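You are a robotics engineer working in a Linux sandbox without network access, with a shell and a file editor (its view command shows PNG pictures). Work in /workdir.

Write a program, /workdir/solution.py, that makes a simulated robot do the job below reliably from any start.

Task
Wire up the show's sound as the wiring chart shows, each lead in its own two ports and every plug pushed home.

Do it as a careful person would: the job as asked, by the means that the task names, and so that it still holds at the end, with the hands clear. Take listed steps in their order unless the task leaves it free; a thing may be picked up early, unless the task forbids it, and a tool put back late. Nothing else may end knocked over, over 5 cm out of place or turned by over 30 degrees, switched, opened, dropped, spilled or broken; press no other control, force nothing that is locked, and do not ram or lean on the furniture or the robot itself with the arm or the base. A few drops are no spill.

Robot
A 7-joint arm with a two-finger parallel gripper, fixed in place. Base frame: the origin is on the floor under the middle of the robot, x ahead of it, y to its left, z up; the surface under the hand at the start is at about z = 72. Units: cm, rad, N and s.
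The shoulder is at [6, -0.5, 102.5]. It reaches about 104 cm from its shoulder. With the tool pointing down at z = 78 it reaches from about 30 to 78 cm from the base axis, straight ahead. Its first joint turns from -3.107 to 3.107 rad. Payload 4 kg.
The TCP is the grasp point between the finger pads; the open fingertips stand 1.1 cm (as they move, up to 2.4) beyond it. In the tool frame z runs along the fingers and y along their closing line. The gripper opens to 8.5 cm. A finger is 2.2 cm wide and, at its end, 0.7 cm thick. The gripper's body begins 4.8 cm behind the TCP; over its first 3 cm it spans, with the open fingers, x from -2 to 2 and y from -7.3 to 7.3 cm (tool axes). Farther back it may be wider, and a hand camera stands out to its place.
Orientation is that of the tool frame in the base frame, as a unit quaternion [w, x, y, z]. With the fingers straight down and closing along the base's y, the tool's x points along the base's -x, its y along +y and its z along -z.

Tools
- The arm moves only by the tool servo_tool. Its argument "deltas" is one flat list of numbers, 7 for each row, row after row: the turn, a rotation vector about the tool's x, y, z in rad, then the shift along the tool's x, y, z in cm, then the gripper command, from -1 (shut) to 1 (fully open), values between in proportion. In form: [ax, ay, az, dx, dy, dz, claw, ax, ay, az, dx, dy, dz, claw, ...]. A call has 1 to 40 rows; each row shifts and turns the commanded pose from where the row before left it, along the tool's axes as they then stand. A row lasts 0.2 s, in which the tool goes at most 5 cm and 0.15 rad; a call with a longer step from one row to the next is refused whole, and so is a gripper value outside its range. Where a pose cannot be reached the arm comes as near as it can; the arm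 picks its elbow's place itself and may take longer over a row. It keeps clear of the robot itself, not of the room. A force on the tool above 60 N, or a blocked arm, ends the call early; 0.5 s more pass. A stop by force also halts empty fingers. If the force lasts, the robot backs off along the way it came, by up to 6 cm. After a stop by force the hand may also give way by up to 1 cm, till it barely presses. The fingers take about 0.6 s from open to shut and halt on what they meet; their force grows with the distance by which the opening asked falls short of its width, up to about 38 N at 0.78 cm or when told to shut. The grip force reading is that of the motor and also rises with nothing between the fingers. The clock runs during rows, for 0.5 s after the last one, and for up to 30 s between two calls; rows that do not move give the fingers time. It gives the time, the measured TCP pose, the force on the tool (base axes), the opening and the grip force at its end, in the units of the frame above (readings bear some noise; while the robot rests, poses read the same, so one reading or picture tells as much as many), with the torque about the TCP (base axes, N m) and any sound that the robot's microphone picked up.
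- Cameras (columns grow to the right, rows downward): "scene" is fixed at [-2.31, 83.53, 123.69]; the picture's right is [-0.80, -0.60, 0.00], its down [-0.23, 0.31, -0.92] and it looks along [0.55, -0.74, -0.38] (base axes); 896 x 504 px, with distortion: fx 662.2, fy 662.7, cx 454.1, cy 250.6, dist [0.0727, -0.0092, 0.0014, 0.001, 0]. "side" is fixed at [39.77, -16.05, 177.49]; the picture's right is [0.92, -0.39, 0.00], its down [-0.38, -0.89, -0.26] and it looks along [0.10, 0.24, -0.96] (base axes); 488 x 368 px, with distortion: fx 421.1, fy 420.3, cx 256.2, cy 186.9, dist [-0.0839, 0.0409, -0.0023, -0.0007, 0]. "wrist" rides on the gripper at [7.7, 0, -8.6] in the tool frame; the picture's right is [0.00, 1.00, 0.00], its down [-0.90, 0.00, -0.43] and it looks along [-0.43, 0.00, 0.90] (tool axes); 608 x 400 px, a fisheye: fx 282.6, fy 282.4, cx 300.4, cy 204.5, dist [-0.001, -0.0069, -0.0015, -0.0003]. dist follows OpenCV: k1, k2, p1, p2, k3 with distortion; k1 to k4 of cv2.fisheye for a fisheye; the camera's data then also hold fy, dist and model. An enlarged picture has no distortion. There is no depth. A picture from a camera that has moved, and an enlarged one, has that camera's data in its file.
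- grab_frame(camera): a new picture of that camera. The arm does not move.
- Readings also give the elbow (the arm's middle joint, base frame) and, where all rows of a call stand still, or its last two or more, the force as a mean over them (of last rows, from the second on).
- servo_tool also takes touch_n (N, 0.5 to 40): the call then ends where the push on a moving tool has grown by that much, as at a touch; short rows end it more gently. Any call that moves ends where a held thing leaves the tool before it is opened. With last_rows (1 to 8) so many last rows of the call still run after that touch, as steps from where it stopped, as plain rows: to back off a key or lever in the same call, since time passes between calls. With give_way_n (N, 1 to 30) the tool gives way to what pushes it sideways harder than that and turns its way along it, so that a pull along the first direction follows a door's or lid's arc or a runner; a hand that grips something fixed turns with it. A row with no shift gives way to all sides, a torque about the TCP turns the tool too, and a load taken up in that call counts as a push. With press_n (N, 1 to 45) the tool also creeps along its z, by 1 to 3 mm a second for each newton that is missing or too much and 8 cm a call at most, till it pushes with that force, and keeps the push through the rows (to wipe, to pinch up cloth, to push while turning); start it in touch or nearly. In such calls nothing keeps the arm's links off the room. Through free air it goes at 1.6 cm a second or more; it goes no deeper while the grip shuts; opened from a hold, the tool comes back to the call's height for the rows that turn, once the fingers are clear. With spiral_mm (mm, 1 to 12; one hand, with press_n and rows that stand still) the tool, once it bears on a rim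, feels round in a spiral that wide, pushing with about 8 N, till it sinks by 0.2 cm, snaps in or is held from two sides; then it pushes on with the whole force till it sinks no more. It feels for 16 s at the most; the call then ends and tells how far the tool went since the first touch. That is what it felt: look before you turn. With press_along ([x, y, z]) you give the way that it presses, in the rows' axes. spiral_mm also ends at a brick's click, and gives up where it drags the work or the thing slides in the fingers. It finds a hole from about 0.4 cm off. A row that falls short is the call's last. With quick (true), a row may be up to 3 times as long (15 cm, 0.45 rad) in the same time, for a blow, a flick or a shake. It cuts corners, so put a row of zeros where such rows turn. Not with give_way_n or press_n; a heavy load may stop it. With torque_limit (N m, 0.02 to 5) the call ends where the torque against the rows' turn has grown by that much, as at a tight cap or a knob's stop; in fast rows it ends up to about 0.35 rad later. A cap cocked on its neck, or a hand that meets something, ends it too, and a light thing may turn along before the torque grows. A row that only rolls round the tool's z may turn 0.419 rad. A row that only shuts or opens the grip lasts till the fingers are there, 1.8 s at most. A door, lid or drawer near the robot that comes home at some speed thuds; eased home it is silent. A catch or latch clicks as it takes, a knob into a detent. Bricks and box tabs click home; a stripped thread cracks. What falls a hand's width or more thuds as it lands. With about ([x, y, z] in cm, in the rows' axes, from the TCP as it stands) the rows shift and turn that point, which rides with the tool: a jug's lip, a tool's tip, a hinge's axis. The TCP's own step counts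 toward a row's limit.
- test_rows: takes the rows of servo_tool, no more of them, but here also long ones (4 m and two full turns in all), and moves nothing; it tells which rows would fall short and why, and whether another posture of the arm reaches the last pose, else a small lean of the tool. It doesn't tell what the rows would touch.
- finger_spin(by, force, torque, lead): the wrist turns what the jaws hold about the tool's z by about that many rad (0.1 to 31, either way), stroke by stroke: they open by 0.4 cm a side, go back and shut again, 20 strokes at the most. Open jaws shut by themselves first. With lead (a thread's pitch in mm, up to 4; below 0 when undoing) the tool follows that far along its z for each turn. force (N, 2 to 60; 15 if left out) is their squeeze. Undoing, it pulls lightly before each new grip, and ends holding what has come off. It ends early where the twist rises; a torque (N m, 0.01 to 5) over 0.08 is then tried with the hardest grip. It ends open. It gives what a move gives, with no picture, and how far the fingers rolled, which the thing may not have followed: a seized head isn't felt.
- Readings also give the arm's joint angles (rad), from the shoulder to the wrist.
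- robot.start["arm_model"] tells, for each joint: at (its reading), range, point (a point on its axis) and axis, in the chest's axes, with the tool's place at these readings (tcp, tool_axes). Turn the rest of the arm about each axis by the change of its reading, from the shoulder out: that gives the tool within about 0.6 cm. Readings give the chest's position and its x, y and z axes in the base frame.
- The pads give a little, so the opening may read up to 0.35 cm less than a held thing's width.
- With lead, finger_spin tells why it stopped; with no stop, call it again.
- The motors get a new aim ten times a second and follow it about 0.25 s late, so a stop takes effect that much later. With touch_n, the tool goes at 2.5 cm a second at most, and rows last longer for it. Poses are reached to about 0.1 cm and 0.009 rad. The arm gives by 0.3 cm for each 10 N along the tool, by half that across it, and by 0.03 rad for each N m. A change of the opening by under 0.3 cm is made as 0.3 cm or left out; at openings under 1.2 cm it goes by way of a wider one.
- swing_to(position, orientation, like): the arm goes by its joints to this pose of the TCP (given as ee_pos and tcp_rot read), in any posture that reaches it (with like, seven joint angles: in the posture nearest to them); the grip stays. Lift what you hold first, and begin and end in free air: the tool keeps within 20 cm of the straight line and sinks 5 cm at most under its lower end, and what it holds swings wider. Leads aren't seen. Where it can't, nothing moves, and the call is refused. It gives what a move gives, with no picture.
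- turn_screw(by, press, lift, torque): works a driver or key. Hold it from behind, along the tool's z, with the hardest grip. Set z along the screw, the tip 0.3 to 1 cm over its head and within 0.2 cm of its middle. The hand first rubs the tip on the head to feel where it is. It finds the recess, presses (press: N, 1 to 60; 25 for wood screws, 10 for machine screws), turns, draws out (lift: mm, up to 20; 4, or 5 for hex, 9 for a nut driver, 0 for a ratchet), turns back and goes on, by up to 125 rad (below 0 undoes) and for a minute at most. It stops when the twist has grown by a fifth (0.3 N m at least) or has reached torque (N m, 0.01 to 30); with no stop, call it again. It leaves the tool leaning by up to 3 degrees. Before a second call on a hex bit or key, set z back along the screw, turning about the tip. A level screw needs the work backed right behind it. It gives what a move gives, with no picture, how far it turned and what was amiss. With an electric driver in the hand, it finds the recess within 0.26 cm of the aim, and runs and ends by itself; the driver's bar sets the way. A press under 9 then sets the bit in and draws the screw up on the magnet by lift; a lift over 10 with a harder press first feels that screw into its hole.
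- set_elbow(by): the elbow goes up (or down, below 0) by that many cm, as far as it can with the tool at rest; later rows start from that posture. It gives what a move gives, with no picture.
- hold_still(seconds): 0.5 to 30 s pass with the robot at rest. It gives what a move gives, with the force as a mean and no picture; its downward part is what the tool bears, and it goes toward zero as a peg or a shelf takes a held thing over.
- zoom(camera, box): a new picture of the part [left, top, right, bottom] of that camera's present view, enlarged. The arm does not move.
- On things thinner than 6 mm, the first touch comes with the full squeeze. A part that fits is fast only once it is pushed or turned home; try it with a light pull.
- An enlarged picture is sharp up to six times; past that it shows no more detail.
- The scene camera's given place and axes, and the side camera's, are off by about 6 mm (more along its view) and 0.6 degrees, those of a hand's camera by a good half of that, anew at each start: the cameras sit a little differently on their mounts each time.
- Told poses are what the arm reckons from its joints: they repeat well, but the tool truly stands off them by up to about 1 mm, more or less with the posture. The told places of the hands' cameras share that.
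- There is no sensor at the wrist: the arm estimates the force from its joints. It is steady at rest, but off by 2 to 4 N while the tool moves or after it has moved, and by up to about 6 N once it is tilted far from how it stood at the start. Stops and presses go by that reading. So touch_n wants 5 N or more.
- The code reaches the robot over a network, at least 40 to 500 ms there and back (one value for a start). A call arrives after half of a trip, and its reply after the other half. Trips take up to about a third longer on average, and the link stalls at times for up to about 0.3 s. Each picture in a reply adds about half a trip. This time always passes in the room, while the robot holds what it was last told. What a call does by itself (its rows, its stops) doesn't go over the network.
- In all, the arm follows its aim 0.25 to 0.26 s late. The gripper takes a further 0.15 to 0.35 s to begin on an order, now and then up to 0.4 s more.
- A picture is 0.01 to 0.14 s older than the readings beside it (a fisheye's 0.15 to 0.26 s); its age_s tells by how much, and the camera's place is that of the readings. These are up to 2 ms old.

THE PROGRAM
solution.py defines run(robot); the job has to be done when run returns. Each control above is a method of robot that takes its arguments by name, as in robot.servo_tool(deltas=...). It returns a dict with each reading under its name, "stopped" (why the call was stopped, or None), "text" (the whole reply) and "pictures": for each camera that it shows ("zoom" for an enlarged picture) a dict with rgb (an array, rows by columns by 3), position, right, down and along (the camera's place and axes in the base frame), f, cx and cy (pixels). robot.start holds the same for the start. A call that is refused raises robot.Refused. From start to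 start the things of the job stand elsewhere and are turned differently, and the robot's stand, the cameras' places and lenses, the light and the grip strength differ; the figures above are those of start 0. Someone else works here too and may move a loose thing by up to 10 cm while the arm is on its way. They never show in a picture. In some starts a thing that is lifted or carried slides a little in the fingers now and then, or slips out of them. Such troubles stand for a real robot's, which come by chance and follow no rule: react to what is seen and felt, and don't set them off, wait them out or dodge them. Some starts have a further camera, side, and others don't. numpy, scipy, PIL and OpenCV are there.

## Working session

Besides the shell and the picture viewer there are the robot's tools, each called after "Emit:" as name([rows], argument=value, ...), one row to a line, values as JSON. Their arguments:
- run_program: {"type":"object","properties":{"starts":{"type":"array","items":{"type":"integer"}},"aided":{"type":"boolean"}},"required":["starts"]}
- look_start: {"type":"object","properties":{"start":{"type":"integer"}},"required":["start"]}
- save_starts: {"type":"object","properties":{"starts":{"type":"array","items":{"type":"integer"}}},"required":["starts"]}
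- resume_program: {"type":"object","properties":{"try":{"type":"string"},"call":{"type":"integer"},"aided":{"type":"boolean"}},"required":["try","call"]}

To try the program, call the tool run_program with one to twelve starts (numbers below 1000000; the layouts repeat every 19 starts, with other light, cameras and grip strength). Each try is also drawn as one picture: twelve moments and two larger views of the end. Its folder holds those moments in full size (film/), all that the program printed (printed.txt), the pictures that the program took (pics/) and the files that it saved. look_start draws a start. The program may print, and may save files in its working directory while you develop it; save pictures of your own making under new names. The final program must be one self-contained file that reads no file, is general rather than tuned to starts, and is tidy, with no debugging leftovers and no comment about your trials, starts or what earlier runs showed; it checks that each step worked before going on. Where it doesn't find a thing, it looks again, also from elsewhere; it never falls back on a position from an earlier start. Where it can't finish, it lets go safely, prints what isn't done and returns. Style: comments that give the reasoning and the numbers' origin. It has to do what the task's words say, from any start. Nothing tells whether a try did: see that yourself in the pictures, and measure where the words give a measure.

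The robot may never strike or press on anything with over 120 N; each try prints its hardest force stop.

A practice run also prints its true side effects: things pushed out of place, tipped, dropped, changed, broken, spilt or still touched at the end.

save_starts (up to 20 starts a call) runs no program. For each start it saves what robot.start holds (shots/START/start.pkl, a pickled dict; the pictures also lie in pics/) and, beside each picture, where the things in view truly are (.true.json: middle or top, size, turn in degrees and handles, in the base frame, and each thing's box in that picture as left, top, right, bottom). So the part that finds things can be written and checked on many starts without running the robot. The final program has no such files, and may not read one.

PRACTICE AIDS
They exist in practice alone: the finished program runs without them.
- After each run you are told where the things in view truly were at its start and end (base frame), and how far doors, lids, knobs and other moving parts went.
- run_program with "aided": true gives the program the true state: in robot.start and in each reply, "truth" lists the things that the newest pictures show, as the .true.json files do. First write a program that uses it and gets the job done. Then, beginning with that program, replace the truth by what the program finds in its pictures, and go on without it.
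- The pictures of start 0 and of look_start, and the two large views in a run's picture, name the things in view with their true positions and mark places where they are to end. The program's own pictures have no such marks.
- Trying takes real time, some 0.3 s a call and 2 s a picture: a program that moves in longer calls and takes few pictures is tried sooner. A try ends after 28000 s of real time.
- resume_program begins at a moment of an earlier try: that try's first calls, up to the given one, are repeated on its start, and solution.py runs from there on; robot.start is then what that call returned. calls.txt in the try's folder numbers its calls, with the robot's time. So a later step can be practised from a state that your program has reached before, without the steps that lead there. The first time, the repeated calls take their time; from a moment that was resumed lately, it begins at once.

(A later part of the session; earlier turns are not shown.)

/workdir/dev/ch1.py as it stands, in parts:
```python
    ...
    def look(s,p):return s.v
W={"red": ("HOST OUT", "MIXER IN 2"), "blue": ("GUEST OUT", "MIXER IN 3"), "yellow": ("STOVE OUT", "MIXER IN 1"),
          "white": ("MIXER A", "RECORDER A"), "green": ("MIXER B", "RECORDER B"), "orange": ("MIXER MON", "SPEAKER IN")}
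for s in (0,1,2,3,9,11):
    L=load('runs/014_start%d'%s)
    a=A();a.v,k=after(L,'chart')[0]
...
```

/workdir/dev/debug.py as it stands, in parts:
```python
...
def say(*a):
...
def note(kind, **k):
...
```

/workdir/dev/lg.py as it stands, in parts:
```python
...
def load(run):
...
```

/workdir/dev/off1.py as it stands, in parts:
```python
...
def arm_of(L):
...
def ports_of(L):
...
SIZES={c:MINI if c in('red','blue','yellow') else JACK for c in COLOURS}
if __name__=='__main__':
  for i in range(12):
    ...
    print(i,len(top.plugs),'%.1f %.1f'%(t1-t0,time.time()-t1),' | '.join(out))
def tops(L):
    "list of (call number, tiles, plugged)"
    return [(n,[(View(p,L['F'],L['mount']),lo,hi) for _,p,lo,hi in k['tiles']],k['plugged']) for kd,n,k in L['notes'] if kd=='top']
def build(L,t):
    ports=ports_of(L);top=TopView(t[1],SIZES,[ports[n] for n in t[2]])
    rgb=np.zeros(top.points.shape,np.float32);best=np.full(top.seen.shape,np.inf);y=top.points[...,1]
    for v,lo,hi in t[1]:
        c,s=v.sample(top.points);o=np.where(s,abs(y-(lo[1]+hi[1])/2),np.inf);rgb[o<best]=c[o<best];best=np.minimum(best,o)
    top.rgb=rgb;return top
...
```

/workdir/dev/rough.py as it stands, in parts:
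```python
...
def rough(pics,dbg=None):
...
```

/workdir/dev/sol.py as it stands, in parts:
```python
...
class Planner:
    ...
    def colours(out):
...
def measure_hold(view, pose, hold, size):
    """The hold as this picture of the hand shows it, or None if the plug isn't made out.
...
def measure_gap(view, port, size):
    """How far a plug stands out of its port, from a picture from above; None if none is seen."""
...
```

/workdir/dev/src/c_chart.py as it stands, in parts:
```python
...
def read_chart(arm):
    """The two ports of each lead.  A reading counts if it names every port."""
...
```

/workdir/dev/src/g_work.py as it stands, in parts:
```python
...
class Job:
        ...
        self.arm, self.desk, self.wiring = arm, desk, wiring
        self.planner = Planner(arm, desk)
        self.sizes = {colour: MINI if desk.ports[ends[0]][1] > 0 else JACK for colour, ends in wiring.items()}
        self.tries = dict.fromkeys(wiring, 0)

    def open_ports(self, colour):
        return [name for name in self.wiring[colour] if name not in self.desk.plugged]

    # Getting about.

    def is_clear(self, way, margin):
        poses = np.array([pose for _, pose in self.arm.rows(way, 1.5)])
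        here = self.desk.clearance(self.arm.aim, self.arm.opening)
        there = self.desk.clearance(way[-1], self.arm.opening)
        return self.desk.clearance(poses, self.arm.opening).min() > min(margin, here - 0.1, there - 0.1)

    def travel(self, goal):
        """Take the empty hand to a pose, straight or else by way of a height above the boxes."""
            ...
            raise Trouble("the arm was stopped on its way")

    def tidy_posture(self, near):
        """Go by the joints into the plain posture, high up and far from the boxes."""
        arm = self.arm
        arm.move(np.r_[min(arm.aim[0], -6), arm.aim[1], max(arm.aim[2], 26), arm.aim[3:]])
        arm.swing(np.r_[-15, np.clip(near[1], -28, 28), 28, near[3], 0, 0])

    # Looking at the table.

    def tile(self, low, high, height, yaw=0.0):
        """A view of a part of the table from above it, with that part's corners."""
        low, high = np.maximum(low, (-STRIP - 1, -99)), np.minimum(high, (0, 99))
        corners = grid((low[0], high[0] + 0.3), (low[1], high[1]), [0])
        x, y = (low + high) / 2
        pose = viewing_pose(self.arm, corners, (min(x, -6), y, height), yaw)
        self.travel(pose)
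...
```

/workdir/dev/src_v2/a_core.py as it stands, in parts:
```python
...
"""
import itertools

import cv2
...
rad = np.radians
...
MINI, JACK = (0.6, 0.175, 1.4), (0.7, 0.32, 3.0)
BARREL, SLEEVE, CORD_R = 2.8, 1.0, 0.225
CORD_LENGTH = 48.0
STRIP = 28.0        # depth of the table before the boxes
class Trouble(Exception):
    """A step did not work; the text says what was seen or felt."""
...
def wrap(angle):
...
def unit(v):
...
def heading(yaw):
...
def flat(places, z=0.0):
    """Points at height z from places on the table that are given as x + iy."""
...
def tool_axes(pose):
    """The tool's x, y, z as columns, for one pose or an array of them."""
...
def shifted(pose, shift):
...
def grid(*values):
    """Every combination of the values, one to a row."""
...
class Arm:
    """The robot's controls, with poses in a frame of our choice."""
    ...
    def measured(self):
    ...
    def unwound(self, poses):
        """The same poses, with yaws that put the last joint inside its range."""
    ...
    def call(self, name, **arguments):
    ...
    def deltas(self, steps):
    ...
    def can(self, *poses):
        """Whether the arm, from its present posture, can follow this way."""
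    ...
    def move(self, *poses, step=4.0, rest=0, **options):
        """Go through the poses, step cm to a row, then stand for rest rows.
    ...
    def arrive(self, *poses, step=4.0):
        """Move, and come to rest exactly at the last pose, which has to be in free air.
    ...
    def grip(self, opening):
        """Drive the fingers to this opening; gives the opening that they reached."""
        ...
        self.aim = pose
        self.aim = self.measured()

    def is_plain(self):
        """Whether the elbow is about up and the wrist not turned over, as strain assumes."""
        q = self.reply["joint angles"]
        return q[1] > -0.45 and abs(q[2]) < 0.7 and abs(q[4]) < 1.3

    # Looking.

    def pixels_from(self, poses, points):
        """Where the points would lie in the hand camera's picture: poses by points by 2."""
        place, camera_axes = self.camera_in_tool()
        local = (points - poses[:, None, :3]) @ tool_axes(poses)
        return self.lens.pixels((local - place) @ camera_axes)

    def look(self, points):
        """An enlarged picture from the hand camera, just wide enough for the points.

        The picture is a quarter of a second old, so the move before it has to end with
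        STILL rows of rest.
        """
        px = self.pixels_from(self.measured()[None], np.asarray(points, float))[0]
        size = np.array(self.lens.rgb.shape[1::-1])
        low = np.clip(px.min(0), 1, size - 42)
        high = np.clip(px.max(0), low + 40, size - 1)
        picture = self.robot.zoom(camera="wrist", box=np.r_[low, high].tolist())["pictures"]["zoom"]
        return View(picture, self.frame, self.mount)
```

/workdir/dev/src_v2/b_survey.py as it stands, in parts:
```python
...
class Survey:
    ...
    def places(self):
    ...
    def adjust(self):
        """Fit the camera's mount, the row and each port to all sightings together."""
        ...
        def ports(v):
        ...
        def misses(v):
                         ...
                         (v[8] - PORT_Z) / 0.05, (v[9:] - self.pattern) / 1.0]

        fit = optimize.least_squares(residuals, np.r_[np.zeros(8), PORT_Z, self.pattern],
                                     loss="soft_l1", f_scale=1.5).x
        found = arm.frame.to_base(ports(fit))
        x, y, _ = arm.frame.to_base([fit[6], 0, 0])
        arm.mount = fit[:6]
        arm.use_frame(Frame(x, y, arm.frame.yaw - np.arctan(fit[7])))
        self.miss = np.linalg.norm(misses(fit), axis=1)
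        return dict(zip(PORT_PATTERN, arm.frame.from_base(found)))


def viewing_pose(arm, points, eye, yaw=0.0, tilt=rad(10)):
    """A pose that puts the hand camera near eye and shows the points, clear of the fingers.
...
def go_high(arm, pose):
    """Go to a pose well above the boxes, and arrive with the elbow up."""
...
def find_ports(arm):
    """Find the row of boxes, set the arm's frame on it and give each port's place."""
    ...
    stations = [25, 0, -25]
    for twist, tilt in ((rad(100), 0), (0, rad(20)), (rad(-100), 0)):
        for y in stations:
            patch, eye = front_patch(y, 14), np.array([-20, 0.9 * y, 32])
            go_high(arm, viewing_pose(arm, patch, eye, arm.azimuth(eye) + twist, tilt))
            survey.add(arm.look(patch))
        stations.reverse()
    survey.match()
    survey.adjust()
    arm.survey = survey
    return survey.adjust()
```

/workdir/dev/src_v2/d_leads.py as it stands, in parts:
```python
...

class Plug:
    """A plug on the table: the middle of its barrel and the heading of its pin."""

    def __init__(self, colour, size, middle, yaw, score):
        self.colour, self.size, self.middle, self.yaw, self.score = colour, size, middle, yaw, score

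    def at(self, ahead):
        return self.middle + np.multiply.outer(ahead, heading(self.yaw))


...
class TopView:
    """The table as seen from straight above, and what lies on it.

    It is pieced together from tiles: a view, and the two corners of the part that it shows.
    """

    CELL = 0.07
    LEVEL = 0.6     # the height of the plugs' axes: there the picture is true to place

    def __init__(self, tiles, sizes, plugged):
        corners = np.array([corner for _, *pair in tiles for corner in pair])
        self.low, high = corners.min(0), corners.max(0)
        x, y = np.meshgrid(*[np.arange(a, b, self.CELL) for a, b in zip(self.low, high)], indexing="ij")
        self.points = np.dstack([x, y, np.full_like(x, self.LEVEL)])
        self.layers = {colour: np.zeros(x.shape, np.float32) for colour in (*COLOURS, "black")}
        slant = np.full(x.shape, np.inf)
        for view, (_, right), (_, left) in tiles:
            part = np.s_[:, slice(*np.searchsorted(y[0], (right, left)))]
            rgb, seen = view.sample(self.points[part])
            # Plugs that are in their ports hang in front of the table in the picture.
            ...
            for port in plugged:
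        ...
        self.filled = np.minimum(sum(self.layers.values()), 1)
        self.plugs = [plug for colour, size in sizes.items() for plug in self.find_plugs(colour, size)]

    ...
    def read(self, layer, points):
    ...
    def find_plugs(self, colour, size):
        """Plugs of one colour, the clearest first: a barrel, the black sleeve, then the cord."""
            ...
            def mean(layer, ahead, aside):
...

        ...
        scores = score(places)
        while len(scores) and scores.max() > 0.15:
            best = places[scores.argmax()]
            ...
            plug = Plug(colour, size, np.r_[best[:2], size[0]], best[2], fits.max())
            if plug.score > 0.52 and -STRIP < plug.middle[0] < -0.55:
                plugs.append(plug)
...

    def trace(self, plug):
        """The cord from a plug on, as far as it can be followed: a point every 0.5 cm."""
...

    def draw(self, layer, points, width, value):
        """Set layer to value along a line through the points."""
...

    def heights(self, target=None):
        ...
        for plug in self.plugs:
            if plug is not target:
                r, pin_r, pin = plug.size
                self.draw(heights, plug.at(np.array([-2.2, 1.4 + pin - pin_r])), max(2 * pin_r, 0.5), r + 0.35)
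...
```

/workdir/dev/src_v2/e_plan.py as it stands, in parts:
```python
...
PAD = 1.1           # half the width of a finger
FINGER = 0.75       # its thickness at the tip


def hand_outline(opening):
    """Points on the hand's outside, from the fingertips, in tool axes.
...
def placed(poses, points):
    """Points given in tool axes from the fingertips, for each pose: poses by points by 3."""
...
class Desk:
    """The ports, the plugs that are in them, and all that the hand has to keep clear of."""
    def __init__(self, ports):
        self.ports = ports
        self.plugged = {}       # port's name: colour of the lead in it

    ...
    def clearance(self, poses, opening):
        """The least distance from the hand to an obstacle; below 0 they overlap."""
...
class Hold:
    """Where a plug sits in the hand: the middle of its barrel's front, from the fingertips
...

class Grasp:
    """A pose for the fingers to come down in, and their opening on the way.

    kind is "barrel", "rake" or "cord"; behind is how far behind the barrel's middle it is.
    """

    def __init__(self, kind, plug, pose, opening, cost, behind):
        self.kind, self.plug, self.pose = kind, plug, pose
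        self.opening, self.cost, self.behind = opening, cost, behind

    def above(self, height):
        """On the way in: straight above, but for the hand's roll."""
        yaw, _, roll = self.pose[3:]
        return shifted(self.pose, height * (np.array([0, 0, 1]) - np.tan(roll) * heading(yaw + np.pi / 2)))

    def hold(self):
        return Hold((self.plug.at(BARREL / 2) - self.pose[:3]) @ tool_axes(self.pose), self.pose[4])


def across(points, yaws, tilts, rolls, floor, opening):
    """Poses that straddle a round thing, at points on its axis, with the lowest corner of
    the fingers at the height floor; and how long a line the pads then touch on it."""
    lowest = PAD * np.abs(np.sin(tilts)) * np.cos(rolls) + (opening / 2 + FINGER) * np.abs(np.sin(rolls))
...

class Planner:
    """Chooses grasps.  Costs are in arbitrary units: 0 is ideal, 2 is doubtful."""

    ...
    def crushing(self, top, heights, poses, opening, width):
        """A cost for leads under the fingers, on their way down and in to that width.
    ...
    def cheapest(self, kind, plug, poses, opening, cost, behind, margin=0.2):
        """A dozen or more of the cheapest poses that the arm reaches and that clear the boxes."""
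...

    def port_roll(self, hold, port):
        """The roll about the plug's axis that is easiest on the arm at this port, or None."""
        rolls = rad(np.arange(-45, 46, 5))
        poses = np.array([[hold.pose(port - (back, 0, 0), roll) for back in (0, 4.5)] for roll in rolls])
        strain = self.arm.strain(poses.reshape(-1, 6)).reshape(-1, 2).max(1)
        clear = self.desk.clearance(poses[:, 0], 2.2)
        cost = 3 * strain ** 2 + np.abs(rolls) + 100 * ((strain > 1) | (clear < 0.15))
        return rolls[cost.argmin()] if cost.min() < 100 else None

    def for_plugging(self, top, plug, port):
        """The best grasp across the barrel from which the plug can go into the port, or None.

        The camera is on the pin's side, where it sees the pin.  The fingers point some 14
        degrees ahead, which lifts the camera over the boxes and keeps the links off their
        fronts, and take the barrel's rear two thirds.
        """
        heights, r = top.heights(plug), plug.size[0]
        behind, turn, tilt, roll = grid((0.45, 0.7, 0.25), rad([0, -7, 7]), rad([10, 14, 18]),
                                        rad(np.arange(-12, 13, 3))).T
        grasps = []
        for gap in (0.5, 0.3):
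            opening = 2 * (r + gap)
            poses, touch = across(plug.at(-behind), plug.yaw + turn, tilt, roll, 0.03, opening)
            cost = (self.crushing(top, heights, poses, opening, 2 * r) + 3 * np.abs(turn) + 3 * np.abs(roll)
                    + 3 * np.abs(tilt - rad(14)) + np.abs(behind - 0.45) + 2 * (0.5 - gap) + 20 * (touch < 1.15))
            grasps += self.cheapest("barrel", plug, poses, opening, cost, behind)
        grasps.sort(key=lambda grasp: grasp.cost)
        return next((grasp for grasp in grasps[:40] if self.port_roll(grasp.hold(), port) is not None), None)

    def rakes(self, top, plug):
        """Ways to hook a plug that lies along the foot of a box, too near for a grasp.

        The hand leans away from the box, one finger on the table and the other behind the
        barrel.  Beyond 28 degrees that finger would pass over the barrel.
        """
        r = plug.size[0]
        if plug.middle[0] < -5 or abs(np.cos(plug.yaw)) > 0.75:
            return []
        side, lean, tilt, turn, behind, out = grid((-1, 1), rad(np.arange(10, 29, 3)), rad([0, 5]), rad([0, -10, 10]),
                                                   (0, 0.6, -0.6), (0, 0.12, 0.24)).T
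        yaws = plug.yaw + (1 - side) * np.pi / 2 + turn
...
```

```bash
cd /workdir; python3 - <<'E'
p='dev/src/a_core.py';s=open(p).read()
s=s.replace("import itertools\n","import contextlib\nimport itertools\n")
open(p,'w').write(s)

p='dev/src/b_survey.py';s=open(p).read()
s=s.replace("        self.miss = np.linalg.norm(misses(fit), axis=1)\n","").replace("    arm.survey = survey\n","")
s=s.replace("    survey.adjust()\n    return survey.adjust()","    survey.adjust()     # with the mount known, more rings are put to their ports\n    return survey.adjust()")
open(p,'w').write(s)

p='dev/src/d_leads.py';s=open(p).read()
s=s.replace('''class Plug:
    """A plug on the table: the middle of its barrel and the heading of its pin."""
''','''# A plug's score is 1 if all of it shows.  Under 0.5 it is partly covered, or it is no plug
# but a bundle of cords.
SURE, FAINT = 0.5, 0.28


class Plug:
    """A plug on the table: the middle of its barrel and the heading of its pin."""
''')
s=s.replace('''    It is pieced together from tiles: a view, and the two corners of the part that it shows.
''','''    It is pieced together from tiles: a view, and the two corners of the part that it shows.
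    loose gives the size and number of each colour's loose plugs, plugged the ports in use.
''')
s=s.replace("def __init__(self, tiles, sizes, plugged):","def __init__(self, tiles, loose, plugged):")
s=s.replace("self.plugs = [plug for colour, size in sizes.items() for plug in self.find_plugs(colour, size)]",
"self.plugs = [plug for colour, (size, count) in loose.items()\n                      for plug in self.find_plugs(colour, size)[:count]]")
s=s.replace("while len(scores) and scores.max() > 0.15:","while len(scores) and scores.max() > FAINT / 2:")
s=s.replace("plug.score > 0.52 and","plug.score > FAINT and")
a=s.index("    def trace(self, plug):");b=s.index("    def draw(")
s=s[:a]+'''    def follow(self, colour, start, yaws):
        """A cord from a point on, as far as it can be followed: a point every 0.5 cm.

        It leaves in one of those headings.  The 150 best paths so far are carried along.
        """
        own = self.layers[colour]
        # Going on under another lead costs little, over the bare table much.
        gain = cv2.GaussianBlur(1.5 * own + 0.45 * (self.filled - own), (0, 0), 0.15 / self.CELL) - 0.5
        paths, totals = np.full((len(yaws), 1), start @ [1, 1j, 0]), np.zeros(len(yaws))
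        turns = rad(np.arange(-24, 25, 4))      # a cord bends no tighter than 1.2 cm
        best = (0, paths[0])
        for _ in range(int(2 * CORD_LENGTH)):
            yaws = (yaws[:, None] + turns).ravel()
            ends = np.repeat(paths[:, -1], len(turns)) + 0.5 * np.exp(1j * yaws)
            gains = np.where(self.read(self.seen, flat(ends)) > 0.5, self.read(gain, flat(ends)), -0.5)
            totals = (totals[:, None] - 2 * turns ** 2).ravel() + gains
            keep = np.argsort(-totals)[:150]
            paths = np.column_stack([paths[keep // len(turns)], ends[keep]])
            yaws, totals = yaws[keep], totals[keep]
            if totals[0] > best[0]:
                best = (totals[0], paths[0])
            elif totals[0] < best[0] - 1.5:
                break
        return flat(best[1], CORD_R)

    def trace(self, plug):
        """The cord from a plug's sleeve on."""
        return self.follow(plug.colour, plug.at(-BARREL / 2 - SLEEVE), np.array([plug.yaw + np.pi]))

    def cord_ends(self, colour, size):
        """Stand-ins for a plug that isn't seen, at the places where its cord is lost to view."""
        labels, count = ndimage.label(self.layers[colour] > 0.5)
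        if count == 0:
            return []
        piece = self.points[labels == 1 + np.bincount(labels.ravel())[1:].argmax()]
        cord = piece[[len(piece) // 4]]
        ends = []
        for _ in range(2):      # out to one end, and from there to the other
            cord = self.follow(colour, cord[-1], rad(np.arange(0, 360, 30)))
            if len(cord) > 8:
                along = unit(cord[-2] - cord[-5])
                ends.append(Plug(colour, size, cord[-2] + (BARREL / 2 + SLEEVE) * along,
                                 np.arctan2(along[1], along[0]), 0))
        return ends

'''+s[b:]
s=s.replace("            if plug is not target:\n","            if plug is not target and plug.score > SURE:\n")
open(p,'w').write(s)

p='dev/src/e_plan.py';s=open(p).read()
s=s.replace('''FINGER = 0.75       # its thickness at the tip
''','''FINGER = 0.75       # its thickness at the tip
PUSH, HARD_PUSH = 32, 45        # N; the task says that a plug takes 45 at the most
SAG = rad(10)       # PUSH at the fingertips, 20 cm from the wrist, at 0.03 rad for each N m
''')
a=s.index("class Grasp:");b=s.index("def across(")
s=s[:a]+'''class Grasp:
    """A pose for the fingers to come down in, and their opening on the way.

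    kind is "plug" (to plug it in), or "barrel" or "cord" (to shift it by that part); behind
    is how far along the lead it is from the barrel's middle.
    """

    def __init__(self, kind, plug, pose, opening, cost, behind):
        self.kind, self.plug, self.pose = kind, plug, pose
        self.opening, self.cost, self.behind = opening, cost, behind
        self.width = 2 * (CORD_R if kind == "cord" else plug.size[0])

    def above(self, height):
        """On the way in: straight above, but for the hand's roll."""
        yaw, _, roll = self.pose[3:]
        return shifted(self.pose, height * (np.array([0, 0, 1]) - np.tan(roll) * heading(yaw + np.pi / 2)))

    def hold(self):
        return Hold((self.plug.at(BARREL / 2) - self.pose[:3]) @ tool_axes(self.pose), self.pose[4])


'''+s[b:]
s=s.replace('''class Planner:
''','''def dragged(chain, moves):
    """Where the last two points of a chain end if its first link is dragged by each move.

    All are x + iy.  The other links trail, each after the one before.
    """
    lengths = np.abs(np.diff(chain))
    chain = np.tile(chain, (len(moves), 1))
    for _ in range(15):
        chain[:, :2] += moves[:, None] / 15
        for i in range(2, chain.shape[1]):
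            chain[:, i] = chain[:, i - 1] + lengths[i - 1] * np.exp(1j * np.angle(chain[:, i] - chain[:, i - 1]))
    return chain[:, -2], chain[:, -1]


class Planner:
''')
a=s.index("    def port_roll(")
s=s[:a]+'''    def port_roll(self, hold, port):
        """The roll about the plug's axis that is easiest on the arm at this port, or None."""
        rolls = rad(np.arange(-45, 46, 5))
        poses = np.array([[hold.pose(port - (back, 0, 0), roll) for back in (0, 4.5)] for roll in rolls])
        strain = self.arm.strain(poses.reshape(-1, 6)).reshape(-1, 2).max(1)
        # Under the push the hand swings towards the boxes.
        sagged = Hold(hold.front, hold.tilt - SAG)
        clear = self.desk.clearance(np.array([sagged.pose(port, roll) for roll in rolls]), 2.2)
        cost = 3 * strain ** 2 + np.abs(rolls) + 100 * ((strain > 1) | (clear < 0))
        return rolls[cost.argmin()] if cost.min() < 100 else None

    def for_plugging(self, top, plug, port):
        """The best grasp across the barrel from which the plug can go into the port, or None.

        The camera is on the pin's side, where it sees the pin.  The fingers point some 17
        degrees ahead, which lifts the camera over the boxes and keeps the links off their
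        fronts, and take the barrel's rear two thirds.
        """
        heights, r = top.heights(plug), plug.size[0]
        behind, turn, tilt, roll = grid((0.5, 0.75, 0.3), rad([0, -7, 7]), rad([13, 17, 20]),
                                        rad(np.arange(-12, 13, 3))).T
        grasps = []
        for gap in (0.5, 0.3):
            opening = 2 * (r + gap)
            poses, touch = across(plug.at(-behind), plug.yaw + turn, tilt, roll, 0.03, opening)
            cost = (self.crushing(top, heights, poses, opening, 2 * r) + 3 * np.abs(turn) + 3 * np.abs(roll)
                    + 3 * np.abs(tilt - rad(17)) + np.abs(behind - 0.5) + 2 * (0.5 - gap) + 20 * (touch < 1.15))
            grasps += self.cheapest("plug", plug, poses, opening, cost, behind)
        grasps.sort(key=lambda grasp: grasp.cost)
        return next((grasp for grasp in grasps[:60] if self.port_roll(grasp.hold(), port) is not None), None)

    def barrel_pinches(self, top, plug):
        """Ways to pinch a barrel that only has to be shifted.

        At the foot of a box the hand leans away from it, one finger on the table and the
        other behind the barrel.  Beyond 28 degrees that finger would pass over the barrel.
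        """
        opening = 2 * plug.size[0] + 0.4
        side, roll, tilt, turn, behind, out = grid((0, np.pi), rad(np.arange(-28, 29, 4)), rad([0, 7, -7]),
                                                   rad([0, -10, 10]), (0, 0.7, -0.7), (0, 0.12)).T
        poses, _ = across(plug.at(-behind), plug.yaw + side + turn, tilt, roll, -0.05, opening)
        poses[:, 0] -= out
        cost = (0.3 + self.crushing(top, top.heights(plug), poses, opening, opening - 0.4) + 4 * roll ** 2
                + 3 * np.abs(tilt) + 3 * np.abs(turn) + 0.5 * np.abs(behind) + 3 * out)
        return self.cheapest("barrel", plug, poses, opening, cost, behind, margin=0.0)

    def cord_pinches(self, top, plug):
        """Ways to pinch a plug's cord on the table; the nearer the plug, the better it follows.

        Only its own half of the cord counts: the other may arch up to a port.
        """
        cord = top.trace(plug)[:int(CORD_LENGTH) + 2]
        if len(cord) < 6:
            return []
        i, side, tilt, roll = grid(range(2, len(cord) - 2), (-1, 1), rad([0, 7, -7]), rad([0, -5, 5])).T
        i = i.astype(int)
        yaws = np.angle((cord[i - 2] - cord[i + 2]) @ [1, 1j, 0] * side)
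        poses, _ = across(cord[i], yaws, tilt, roll, -0.05, 1.5)
        behind = BARREL / 2 + SLEEVE + 0.5 * i
        own = top.read(top.layers[plug.colour], cord[i[:, None] + np.arange(-2, 3)]).mean(1)
        cost = (1.0 + self.crushing(top, top.heights(), poses, 1.5, 1.0) + 6 * (1 - own) + 0.1 * behind
                + 3 * np.abs(tilt) + 6 * np.abs(roll) + np.maximum(2 - STRIP - poses[:, 0], 0))
        return self.cheapest("cord", plug, poses, 1.5, cost, behind)

    def for_shifting(self, top, plug):
        """The best grasp by which to get a plug into the open, or None."""
        grasps = self.cord_pinches(top, plug) + (self.barrel_pinches(top, plug) if plug.score else [])
        return min(grasps, key=lambda grasp: grasp.cost, default=None)

    def open_place(self, top, grasp, anchor):
        """The pose to which the hand should take a lead so that its plug lies free.

        anchor is the port that holds the lead's other end, or None.
        """
        plug, cord = grasp.plug, top.trace(grasp.plug)
        turns = rad(np.arange(-90, 91, 15)) if grasp.kind == "barrel" else [0]
        dx, dy, turn = grid(np.arange(-15, 16, 1.0), np.arange(-15, 16, 1.0), turns).T
        moves = dx + 1j * dy
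        poses = grasp.pose + np.column_stack([dx, dy, turn]) @ np.eye(6)[[0, 1, 3]]
        # The cord is stiff: the farther it is moved or bent, the more it springs back.
        cost = 0.1 * np.abs(moves) + 0.8 * np.abs(turn)
        pointing, middles = np.exp(1j * (plug.yaw + turn)), plug.middle @ [1, 1j, 0] + moves
        held = int(2 * max(grasp.behind - BARREL / 2 - SLEEVE, 0))
        if grasp.behind > 6:
            # From here on the plug trails.  Links of 4 cm stand for the cord's stiffness;
            # it can't be pushed.
            chain = np.r_[cord[np.linspace(held, 0, held // 8 + 2).astype(int)], plug.at([BARREL / 2])] @ [1, 1j, 0]
            rears, fronts = dragged(chain, moves)
            pointing = np.exp(1j * np.angle(fronts - rears))
            middles = fronts - BARREL / 2 * pointing
            cost += 0.5 * np.maximum((moves * np.exp(-1j * np.angle(chain[1] - chain[0]))).real, 0)

        heights = top.heights(plug)
        top.draw(heights, cord[:held + 12], 0.9, 0)
        room = cv2.distanceTransform(((heights == 0) & top.seen).astype(np.uint8), cv2.DIST_L2, 3) * top.CELL
        # A later grasp needs 2.3 cm beside the barrel, and a little more for a miss.
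        for along, wanted in ((-1.4, 3.0), (0.5, 3.0), (3.0, 1.2)):
            cost += np.maximum(wanted - top.read(room, flat(middles + along * pointing)), 0)
        later = np.column_stack([flat(middles), np.angle(pointing), np.outer(np.ones(len(moves)), (rad(17), 0))])
        cost += 2 * self.arm.strain(later) ** 2 + 2 * self.arm.strain(poses) ** 2
        # The open hand needs 8 cm before the boxes.  A plug that isn't seen may hang well
        # below the table's edge.
        from_edge = 6 if plug.score else 14
        cost += 1.5 * np.maximum(middles.real + 8, 0) + np.maximum(from_edge - STRIP - middles.real, 0)
        cost += 5 * np.maximum(3 - STRIP - poses[:, 0], 0) + 50 * (np.abs(moves) < 2)
        cost += 50 * (np.abs(self.arm.unwound(poses)[:, 3] - poses[:, 3]) > 1)
        if anchor is not None:
            cost += np.maximum(np.linalg.norm(poses[:, :3] - anchor, axis=1) + grasp.behind + 6 - CORD_LENGTH, 0)
        best = np.argsort(cost)[:300]
        return poses[best[np.argmin(cost[best] + 50 * (self.desk.clearance(poses[best], 2.2) < 0.7))]]
'''
open(p,'w').write(s)

p='dev/src/g_work.py';s=open(p).read()
a=s.index("    # Getting about.");b=s.index("    # Looking at the table.")
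about=s[a:b]
s='''

# ------------------------------------------------------------------------------ the work

# How far a plug's barrel may stand from its port, in cm: a picture tells it to about 0.05.
# A plug that the catch hasn't taken stops 0.4 or more short.
SNUG, HOME = 0.11, 0.25


class Job:
    """Takes the plugs to their ports, one by one."""

    def __init__(self, arm, desk, wiring):
        self.arm, self.desk, self.wiring = arm, desk, wiring
        self.planner = Planner(arm, desk)
        self.colours = {name: colour for colour, ends in wiring.items() for name in ends}
        self.sizes = {colour: MINI if desk.ports[ends[0]][1] > 0 else JACK for colour, ends in wiring.items()}
        self.tries = dict.fromkeys(wiring, 0)       # steps spent on a lead since it last got on
        self.troubles = 0

    def open_ports(self, colour):
        return [name for name in self.wiring[colour] if name not in self.desk.plugged]

    def anchor(self, colour):
        """The place of the port that already holds one end of this lead, or None."""
        return next((self.desk.ports[name] for name in self.wiring[colour] if name in self.desk.plugged), None)

'''+about+'''    # Looking.

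    def tile(self, low, high, height, yaw=0.0, x=None):
        """A view of a part of the table from above it, with that part's corners."""
        low, high = np.maximum(low, (-STRIP - 1, -99)), np.minimum(high, (0, 99))
        corners = grid((low[0], high[0] + 0.3), (low[1], high[1]), [0])
        middle = (low + high) / 2
        pose = viewing_pose(self.arm, corners, (x or min(middle[0], -6), middle[1], height), yaw)
        self.travel(pose)
        if height > 30 and not self.arm.is_plain():
            go_high(self.arm, pose)
        return self.arm.look(corners), low, high

    def top_view(self, tiles):
        loose = {colour: (size, len(self.open_ports(colour))) for colour, size in self.sizes.items()
                 if self.open_ports(colour)}
        note('top', tiles=[(len(_SPY.log), t[0].picture, t[1], t[2]) for t in tiles], plugged=dict(self.desk.plugged))
        return TopView(tiles, loose, [self.desk.ports[name] for name in self.desk.plugged])

    def scan(self):
        """The whole table before the boxes, in overlapping tiles.

        After each trouble the camera changes between two sets of places.  The second is
        farther back, and so sees under the plugs that are in their ports.
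        """
        stations, half, x = (((27, -2, -31), 17, None), ((33, 11, -12, -36), 14, -23))[self.troubles % 2]
        return self.top_view([self.tile((-STRIP - 1, y - half), (0, y + half), 38, x=x)
                              for y in stations[::1 if self.arm.aim[1] > 0 else -1]])

    def look_again(self, grasp):
        """A close view of a plug that is about to be taken, and the plug as seen in it."""
        plug = grasp.plug
        top = self.top_view([self.tile(plug.middle[:2] - 6, plug.middle[:2] + 6, 27, grasp.pose[3])])
        for seen in top.plugs:
            if seen.colour == plug.colour and np.linalg.norm(seen.middle - plug.middle) < 1.1:
                return top, seen
        self.planner.failed.append(grasp)
        raise Trouble(f"the {plug.colour} plug is not where it was seen")

    def gap_at(self, name):
        """How far the plug in this port stands out, or None if none is seen from three sides."""
        port = self.desk.ports[name]
        patch = port + grid((-6.5, 0.5), (-2.5, 2.5), (-1, 1))
        for aside in (0, -7, 7):
            self.travel(viewing_pose(self.arm, patch, port + (-6, aside, 24)))
            note('seat', name=name)
            gap = measure_gap(self.arm.look(patch), port, self.sizes[self.colours[name]])
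            say('GAP', name, gap, FIT)
            if gap is not None:
                return gap
        return None

    # Handling.

    @contextlib.contextmanager
    def holding(self, grasp):
        """Take hold of a thing on the table.  Whatever happens then, let go in the end."""
        arm = self.arm
        arm.opening = grasp.opening
        self.planner.failed.append(grasp)       # if the place comes up again, this didn't work
        self.travel(grasp.above(7))
        try:
            if not (arm.arrive(grasp.above(1.6), step=2.5) and arm.move(grasp.pose, step=0.6, rest=2)):
                raise Trouble("the arm was stopped over the table")
            # The arm is soft: on a cord, 0.45 cm thick, it stays high and feels next to nothing.
            if arm.measured()[2] > grasp.pose[2] + 0.3:
                raise Trouble("a finger came down on something")
            if grasp.kind == "barrel":
                # As leaning fingers shut, the lower one leaves the table; the hand follows it.
                arm.move(shifted(grasp.pose, (0, 0, -0.12)), rest=1)
                arm.opening = 0.0
                arm.move(arm.aim, rest=6)
            else:
                arm.grip(0.0)
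            self.check_grip(grasp)
            yield
        finally:
            self.let_go(grasp.opening + 0.4)

    def is_held(self, grasp):
        # The pads give, so the reading may be up to 0.35 short.
        return max(grasp.width - 0.4, 0.08) < self.arm.reply["opening"] < grasp.width + 0.15

    def check_grip(self, grasp):
        if not self.is_held(grasp):
            raise Trouble(f"the fingers are {self.arm.reply['opening']:.2f} cm apart, not {grasp.width:.2f}")

    def let_go(self, opening):
        """Open the fingers and draw them straight back."""
        arm = self.arm
        if arm.opening == 0:
            arm.grip(opening)
        arm.aim = arm.measured()
        away = shifted(arm.aim, (-0.5 * (arm.aim[0] > -3 and arm.aim[2] > 2), 0, 0))
        arm.move(away, shifted(away, -7 * tool_axes(away)[:, 2]), step=2)

    def shift(self, top, grasp):
        """Get a plug out into the open, by its barrel or by its cord."""
        arm, plug = self.arm, grasp.plug
        if grasp.kind == "barrel":      # there is little room round it, so look closely
            pinches = self.planner.barrel_pinches(*self.look_again(grasp))
            if not pinches:
                self.planner.failed.append(grasp)
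                raise Trouble("seen from close by, the plug can't be pinched")
            grasp = min(pinches, key=lambda pinch: pinch.cost)
            grasp.plug = plug
        goal = self.planner.open_place(top, grasp, self.anchor(plug.colour))
        say('SHIFT', grasp.kind, plug.colour, plug.middle[:2], np.degrees(wrap(plug.yaw)), 'at', grasp.pose[:3], np.degrees(wrap(grasp.pose[3:])), 'behind', grasp.behind, 'cost', grasp.cost, 'by', (goal - grasp.pose)[:2], np.degrees(goal[3] - grasp.pose[3]))
        with self.holding(grasp):
            # Just over the other leads.  A snagged cord stops the hand before it can tear.
            way = [grasp.above(1.4), shifted(goal, (0, 0, 1.4)), shifted(goal, (0, 0, 0.2))]
            if not (self.is_clear(way, 0.3) and arm.can(*way)):
                raise Trouble("no way to an open place was found")
            arm.move(*way, step=1.5, touch_n=12)

    def carry(self, first, last):
        """Take a plug through the first poses, turn it well away from the boxes and go on
        through the last ones.  It passes over the cords that arch out of the ports."""
        arm = self.arm
        for x, z in ((-10, 6.5), (-8, 8), (-13, 6.5), (-7, 12), (-10, 16)):
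            out, turned = [np.r_[min(pose[0], x), pose[1], z, pose[3:]] for pose in (first[-1], last[0])]
            for way in ([*first, turned, *last], [*first, out, turned, *last]):
                if self.is_clear(way[:-1], 1.0) and arm.can(*way):
                    if not arm.arrive(*way, step=2.5):
                        raise Trouble("the plug slipped out, or the arm was stopped")
                    return
        raise Trouble("no way was found to carry the plug")

    def press(self, force, spiral=3):
        """Feel for the hole and push with that force; True if the plug was heard to snap in."""
        arm = self.arm
        reply = arm.call("servo_tool", deltas=arm.deltas([np.zeros(6)] * 3), press_n=force, spiral_mm=spiral,
                         press_along=tool_axes(arm.aim)[0].tolist())
        arm.aim = arm.measured()
        return "snap" in reply["text"]

    def before_port(self, hold, port, back):
        """The hand's pose that has the barrel's front that far before the port."""
        roll = self.planner.port_roll(hold, port)
        if roll is None:
            raise Trouble("the port can't be reached with the plug held like this")
        return self.arm.unwound(hold.pose(port - (back, 0, 0), roll))

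    def line_up(self, grasp, hold, port):
        """Measure the plug in the fingers, and set its pin 1.5 cm before the port.

        It may have lain askew on a cord, or have slid on the way.  Gives the new hold.
        """
        arm, size = self.arm, grasp.plug.size
        for _ in range(3):
            self.check_grip(grasp)
            ends = hold.at(np.array([-BARREL - SLEEVE, size[2] + 1.2]))[:, None] + [(0, -1.5, 0), (0, 1.5, 0)]
            note('hand', hold=hold, plug=grasp.plug, pose=arm.measured())
            view = arm.look(placed(arm.measured(), ends.reshape(-1, 3)))
            seen = measure_hold(view, arm.measured(), hold, size) or hold
            change, hold = np.linalg.norm(seen.at(size[2]) - hold.at(size[2])), seen
            say('HOLD', FIT, 'change', change, 'tilt', np.degrees(hold.tilt), hold.front)
            if change < 0.3:
                break
            arm.arrive(self.before_port(hold, port, size[2] + 1.5), step=1.2)
        return hold

    def insert(self, grasp, hold, port):
        """From before the port, get the pin into its hole and push."""
        arm, pin = self.arm, grasp.plug.size[2]
        for spiral in (3, 6):
            hold = self.line_up(grasp, hold, port)
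            arm.move(self.before_port(hold, port, pin + 0.3), step=1.2)
            if self.press(PUSH, spiral):
                return
            say('NOSNAP', placed(arm.aim, hold.front[None])[0] - port)
            if placed(arm.aim, hold.front[None])[0, 0] > 0.5 - pin:     # in, but not home
                return
            arm.arrive(shifted(arm.aim, (-1, 0, 0)), self.before_port(hold, port, pin + 1.5), step=1.2)
        raise Trouble("the pin did not find the hole")

    def plug_in(self, rough, name):
        """Take a plug from the table to the port of that name."""
        arm, port = self.arm, self.desk.ports[name]
        top, plug = self.look_again(rough)
        grasp = self.planner.for_plugging(top, plug, port)
        if grasp is None or grasp.cost > rough.cost + 2:
            self.planner.failed.append(rough)
            raise Trouble("seen from close by, the plug can't be taken")
        say('GRASP', plug.colour, name, plug.middle[:2], grasp.pose[:3], np.degrees(wrap(grasp.pose[3:])), grasp.opening, 'cost', grasp.cost)
        pin = plug.size[2]
        with self.holding(grasp):
            grasp.pose = arm.measured()
            hold, lifted = grasp.hold(), [grasp.above(6)]
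            if top.read(top.heights(plug), plug.at(BARREL / 2 + np.linspace(0, pin, 12))).any():
                # Draw the pin out from under the cord that crosses it, or it would hook it.
                back = np.r_[-pin * heading(plug.yaw), 0, 0, 0]
                say('BACKOUT')
                if self.is_clear([grasp.above(0.3) + back], 0.3):
                    lifted = [grasp.above(0.3) + back, grasp.above(6) + back]
            try:
                self.carry(lifted, [self.before_port(hold, port, pin + 1.5)])
                self.insert(grasp, hold, port)
            except Trouble as trouble:
                say('PUTBACK', trouble)
                if self.is_held(grasp) and arm.aim[2] > 2:      # lay it back, don't drop it
                    self.carry([shifted(arm.aim, (-3, 0, 0))], [grasp.above(6), grasp.above(0.5)])
                raise
        self.desk.plugged[name] = None
        self.see_home(name)
        self.planner.failed.remove(grasp)
        self.tries[plug.colour] = 0

    def push_home(self, name, gap):
        """Take a plug that stands out by its sleeve.  The pads then bear on the barrel's rear,
        so the hardest push doesn't depend on their friction."""
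        arm, port = self.arm, self.desk.ports[name]
        tilt = rad(22)
        hold = Hold(Hold((PAD, 0, -0.4), tilt).at(BARREL + 0.25), tilt)
        del self.desk.plugged[name]     # no obstacle, for now
        try:
            pose = self.before_port(hold, port, gap)
            arm.opening = 2.2
            self.travel(shifted(pose, -7 * tool_axes(pose)[:, 2]))
            if arm.arrive(pose, step=1.5) and 0.3 < arm.grip(0.0) < 1.0:
                say('REAR', self.press(HARD_PUSH))
            self.let_go(2.2)
        finally:
            self.desk.plugged[name] = gap

    def see_home(self, name):
        """Look at a port, and push its plug again as long as it stands out."""
        for pushes_left in (2, 1, 0):
            gap = self.gap_at(name)
            if gap is None:
                self.desk.plugged.pop(name, None)
                raise Trouble(f"there is no plug in {name}")
            self.desk.plugged[name] = gap
            if gap < SNUG or not pushes_left:
                return
            self.push_home(name, gap)

    # Choosing.

    def fetch(self, top, colour):
        """Deal with a lead whose loose plug isn't seen."""
        tries, anchor = self.tries[colour], self.anchor(colour)
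        if tries == 1:
            raise Trouble(f"no {colour} plug is seen")     # so first look from elsewhere
        for name in self.open_ports(colour) if tries % 4 == 3 else []:
            if self.gap_at(name) is not None:       # it is in after all
                return self.see_home(name)
        ends = [end for end in top.cord_ends(colour, self.sizes[colour])
                if anchor is None or np.linalg.norm((end.middle - anchor)[:2] - (-2, 0)) > 4]
        ends = [end for end in ends if end.middle[0] < 1 - STRIP] or ends
        say('ENDS', colour, [end.middle[:2].round(1) for end in ends])
        grasp = ends and self.planner.for_shifting(top, ends[tries % len(ends)])
        if not grasp:
            raise Trouble(f"neither a {colour} plug nor a hold on its cord is seen")
        self.shift(top, grasp)

    def step(self):
        """Look at the table and do the next thing that brings a plug to its port."""
        top = self.scan()
        # Where faint plugs have led to nothing, they are set aside for a while.
        loose = {colour: [plug for plug in top.plugs if plug.colour == colour
                          and (plug.score > SURE or self.tries[colour] % 4 < 2)]
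                 for colour in self.wiring if self.open_ports(colour)}
        say('SCAN', ' '.join('%s(%.1f %.1f %d %.2f)' % (p.colour[0], *p.middle[:2], np.degrees(wrap(p.yaw)), p.score) for p in top.plugs))

        def urgency(colour):
            # Plugged leads hang over the table, so those nearest the boxes go first.  A lead
            # that is begun is finished, unless it keeps giving trouble.
            nearest = max((plug.middle[0] for plug in loose[colour]), default=0)
            return self.tries[colour] // 6, len(self.open_ports(colour)), -nearest

        colour = min(loose, key=urgency)
        self.tries[colour] += 1
        plugs = loose[colour]
        if not plugs:
            return self.fetch(top, colour)
        # The first plug is best the one nearer the table's edge, and goes to the outer port:
        # that way its cord drags the second plug least, and not over the edge.
        name = max(self.open_ports(colour), key=lambda name: abs(self.desk.ports[name][1]))
        outermost = min(plug.middle[0] for plug in plugs)

        def best(grasps):
            return min(filter(None, grasps), default=None, key=lambda grasp: (
                grasp.cost + min(0.15 * (grasp.plug.middle[0] - outermost), 0.6) + 2 * (grasp.plug.score < SURE)))

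        grasp = best(self.planner.for_plugging(top, plug, self.desk.ports[name]) for plug in plugs)
        if grasp is None or grasp.cost > 2:
            shift = best(self.planner.for_shifting(top, plug) for plug in plugs)
            say('costs', colour, grasp and grasp.cost, shift and (shift.kind, round(shift.cost, 2)))
            if shift and (grasp is None or shift.cost < grasp.cost):
                return self.shift(top, shift)
        if grasp is None:
            raise Trouble(f"no hold on the {colour} lead is found")
        self.plug_in(grasp, name)

    def work(self):
        """Plug everything in, then look at each port again: later cords tug at earlier plugs."""
        for _ in range(STEPS):
            try:
                if len(self.desk.plugged) < len(self.colours):
                    self.step()
                    continue
                for name in self.desk.ports:
                    self.see_home(name)
                break
            except (Trouble, self.arm.robot.Refused) as trouble:
                say('TROUBLE', trouble)
                self.troubles += 1

    def undone(self):
        """A line for each port that isn't as the chart shows."""
        gaps = self.desk.plugged
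        return [f"the {colour} plug is not {'known to be home in' if name in gaps else 'in'} {name}"
                for name, colour in self.colours.items() if gaps.get(name) is None or gaps[name] > HOME]


STEPS = 60      # twelve plugs, with four more tries for each


def run(robot):
    arm = Arm(robot)
    try:
        desk = Desk(find_ports(arm))
        note('ports', ports=desk.ports)
        wiring = read_chart(arm)
        say('CHART', wiring == WIRING or wiring)
    except (Trouble, robot.Refused) as trouble:
        print(f"Not done: nothing is plugged in, as {trouble}.")
        return
    job = Job(arm, desk, wiring)
    job.work()
    arm.move(np.r_[min(arm.aim[0], -10), arm.aim[1], max(arm.aim[2], 25), arm.aim[3:]])
    undone = job.undone()
    print(f"Not done: {'; '.join(undone)}." if undone else "All six leads are plugged in as the chart shows.")
'''
open(p,'w').write(s)
p='dev/src/e_plan.py';s=open(p).read()
s=s.replace("self.plugged = {}       # port's name: colour of the lead in it","self.plugged = {}       # port's name: how far its plug stands out, None till it is seen")
open(p,'w').write(s)
E
cat > dev/t5.py <<'E'

import os
WIRING = {"red": ("HOST OUT", "MIXER IN 2"), "blue": ("GUEST OUT", "MIXER IN 3"), "yellow": ("STOVE OUT", "MIXER IN 1"),
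          "white": ("MIXER A", "RECORDER A"), "green": ("MIXER B", "RECORDER B"), "orange": ("MIXER MON", "SPEAKER IN")}
STEPS = 28
_n = int(os.getcwd().split('start')[-1].split('/')[0]) if 'start' in os.getcwd() else 0
if _n in (2, 5): PUSH = 9
E
python3 - <<'E'
p='/workdir/dev/off1.py';s=open(p).read()
a=s.index("if __name__");b=s.index("def tops")
s=s[:a]+'''W={"red": ("HOST OUT", "MIXER IN 2"), "blue": ("GUEST OUT", "MIXER IN 3"), "yellow": ("STOVE OUT", "MIXER IN 1"),
          "white": ("MIXER A", "RECORDER A"), "green": ("MIXER B", "RECORDER B"), "orange": ("MIXER MON", "SPEAKER IN")}
def loose_of(pl):return {c:(SIZES[c],sum(n not in pl for n in W[c])) for c in W if any(n not in pl for n in W[c])}
'''+s[b:].replace("TopView(t[1],SIZES,","TopView(t[1],loose_of(t[2]),")
open(p,'w').write(s)
E
dev/build.sh dev/t5.py
cat > dev/off3.py <<'E'
from off1 import *
for i in range(12):
    L=load('runs/012_start%d'%i);arm=arm_of(L);desk=Desk(ports_of(L));P=Planner(arm,desk)
    zs=[n+1 for n,l in enumerate(L['log']) if l[0]=='zoom'][-3:]
    vs=[view(L,n) for n in zs]
    t0=time.time()
    top=TopView([(v,np.array([-29,v.position[1]-17]),np.array([0,v.position[1]+17])) for v in vs],loose_of({}),[]);t1=time.time()
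    out=[]
    for p in top.plugs:
        g=P.for_plugging(top,p,desk.ports[max(W[p.colour],key=lambda n:abs(desk.ports[n][1]))])
        if g is None or g.cost>2:
            s=P.for_shifting(top,p);o=s and P.open_place(top,s,None)-s.pose
            out.append('%s(%.1f,%.0f) d%s %s'%(p.colour[0],p.middle[0],np.degrees(wrap(p.yaw)),g and round(g.cost,1),s and '%s c%.1f b%.1f r%.0f >%.0f,%.0f,%.0f'%(s.kind[0],s.cost,s.behind,np.degrees(s.pose[5]),o[0],o[1],np.degrees(o[3]))))
    print(i,len(top.plugs),'%.1f %.1f'%(t1-t0,time.time()-t1),' | '.join(out))
E
python3 dev/off3.py
```

```text
1694 solution.py
0 12 0.8 1.0 y(-2.2,-73) dNone b c1.5 b0.0 r-28 >-7,-2,0 | g(-1.5,86) dNone None
1 12 0.7 1.4 r(-15.8,-119) dNone b c1.6 b0.0 r-28 >4,-5,60 | r(-14.0,-130) dNone b c1.7 b0.7 r28 >1,-6,-60 | y(-2.9,-68) dNone b c1.0 b0.0 r-24 >-6,-5,0 | g(-1.7,80) dNone b c2.5 b0.7 r-28 >-7,15,15
2 12 0.7 1.0 y(-3.5,-111) dNone b c0.8 b0.0 r-20 >-5,-6,15 | g(-2.2,115) dNone b c1.6 b0.0 r28 >-7,-3,0
3 12 1.0 1.4 y(-5.6,-108) d2.1 b c0.4 b0.0 r-8 >-3,0,45 | y(-1.9,-108) dNone b c1.7 b0.0 r-28 >-7,4,45 | w(-24.0,84) d5.4 b c1.2 b-0.7 r12 >12,1,0 | g(-1.8,83) dNone b c2.0 b0.0 r-28 >-7,4,0
4 12 0.7 0.7 g(-1.7,87) dNone b c2.4 b0.0 r28 >-7,5,0
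5 12 0.7 1.0 y(-2.5,-78) dNone b c1.3 b0.0 r-28 >-7,-4,-15 | g(-2.6,105) dNone b c1.3 b0.0 r28 >-9,4,0
6 12 0.8 0.9 y(-8.1,-78) d2.0 b c0.8 b0.0 r-8 >-5,-3,15 | g(-2.9,90) dNone b c1.0 b0.0 r-24 >-5,9,15
7 12 0.7 1.0 y(-3.6,-79) dNone b c0.8 b0.0 r-20 >-5,-6,15 | g(-1.6,110) dNone b c2.7 b-0.7 r-28 >-8,0,-15
8 12 0.7 0.9 y(-2.2,-58) dNone b c1.6 b0.0 r28 >-7,-3,0 | g(-3.5,80) dNone b c0.8 b0.0 r-20 >-12,14,0
9 12 0.8 0.9 y(-3.2,-115) dNone b c1.0 b0.0 r-20 >-6,-6,15 | g(-1.1,87) dNone None
10 12 0.6 1.0 r(-12.7,-72) d2.9 c c1.7 b6.9 r0 >-4,7,0 | y(-2.5,-76) dNone b c1.3 b0.0 r-28 >-10,9,0 | g(-3.5,93) dNone b c0.8 b0.0 r-20 >-15,14,0
11 12 0.7 1.3 y(-2.8,-105) dNone b c1.0 b0.0 r-24 >-5,-9,0 | g(-2.3,110) dNone b c1.4 b0.0 r28 >-6,8,-15 | o(-14.2,72) d9.5 c c1.3 b3.4 r0 >-1,4,0 | o(-12.5,80) d14.4 c c1.4 b3.9 r0 >3,-3,0
```

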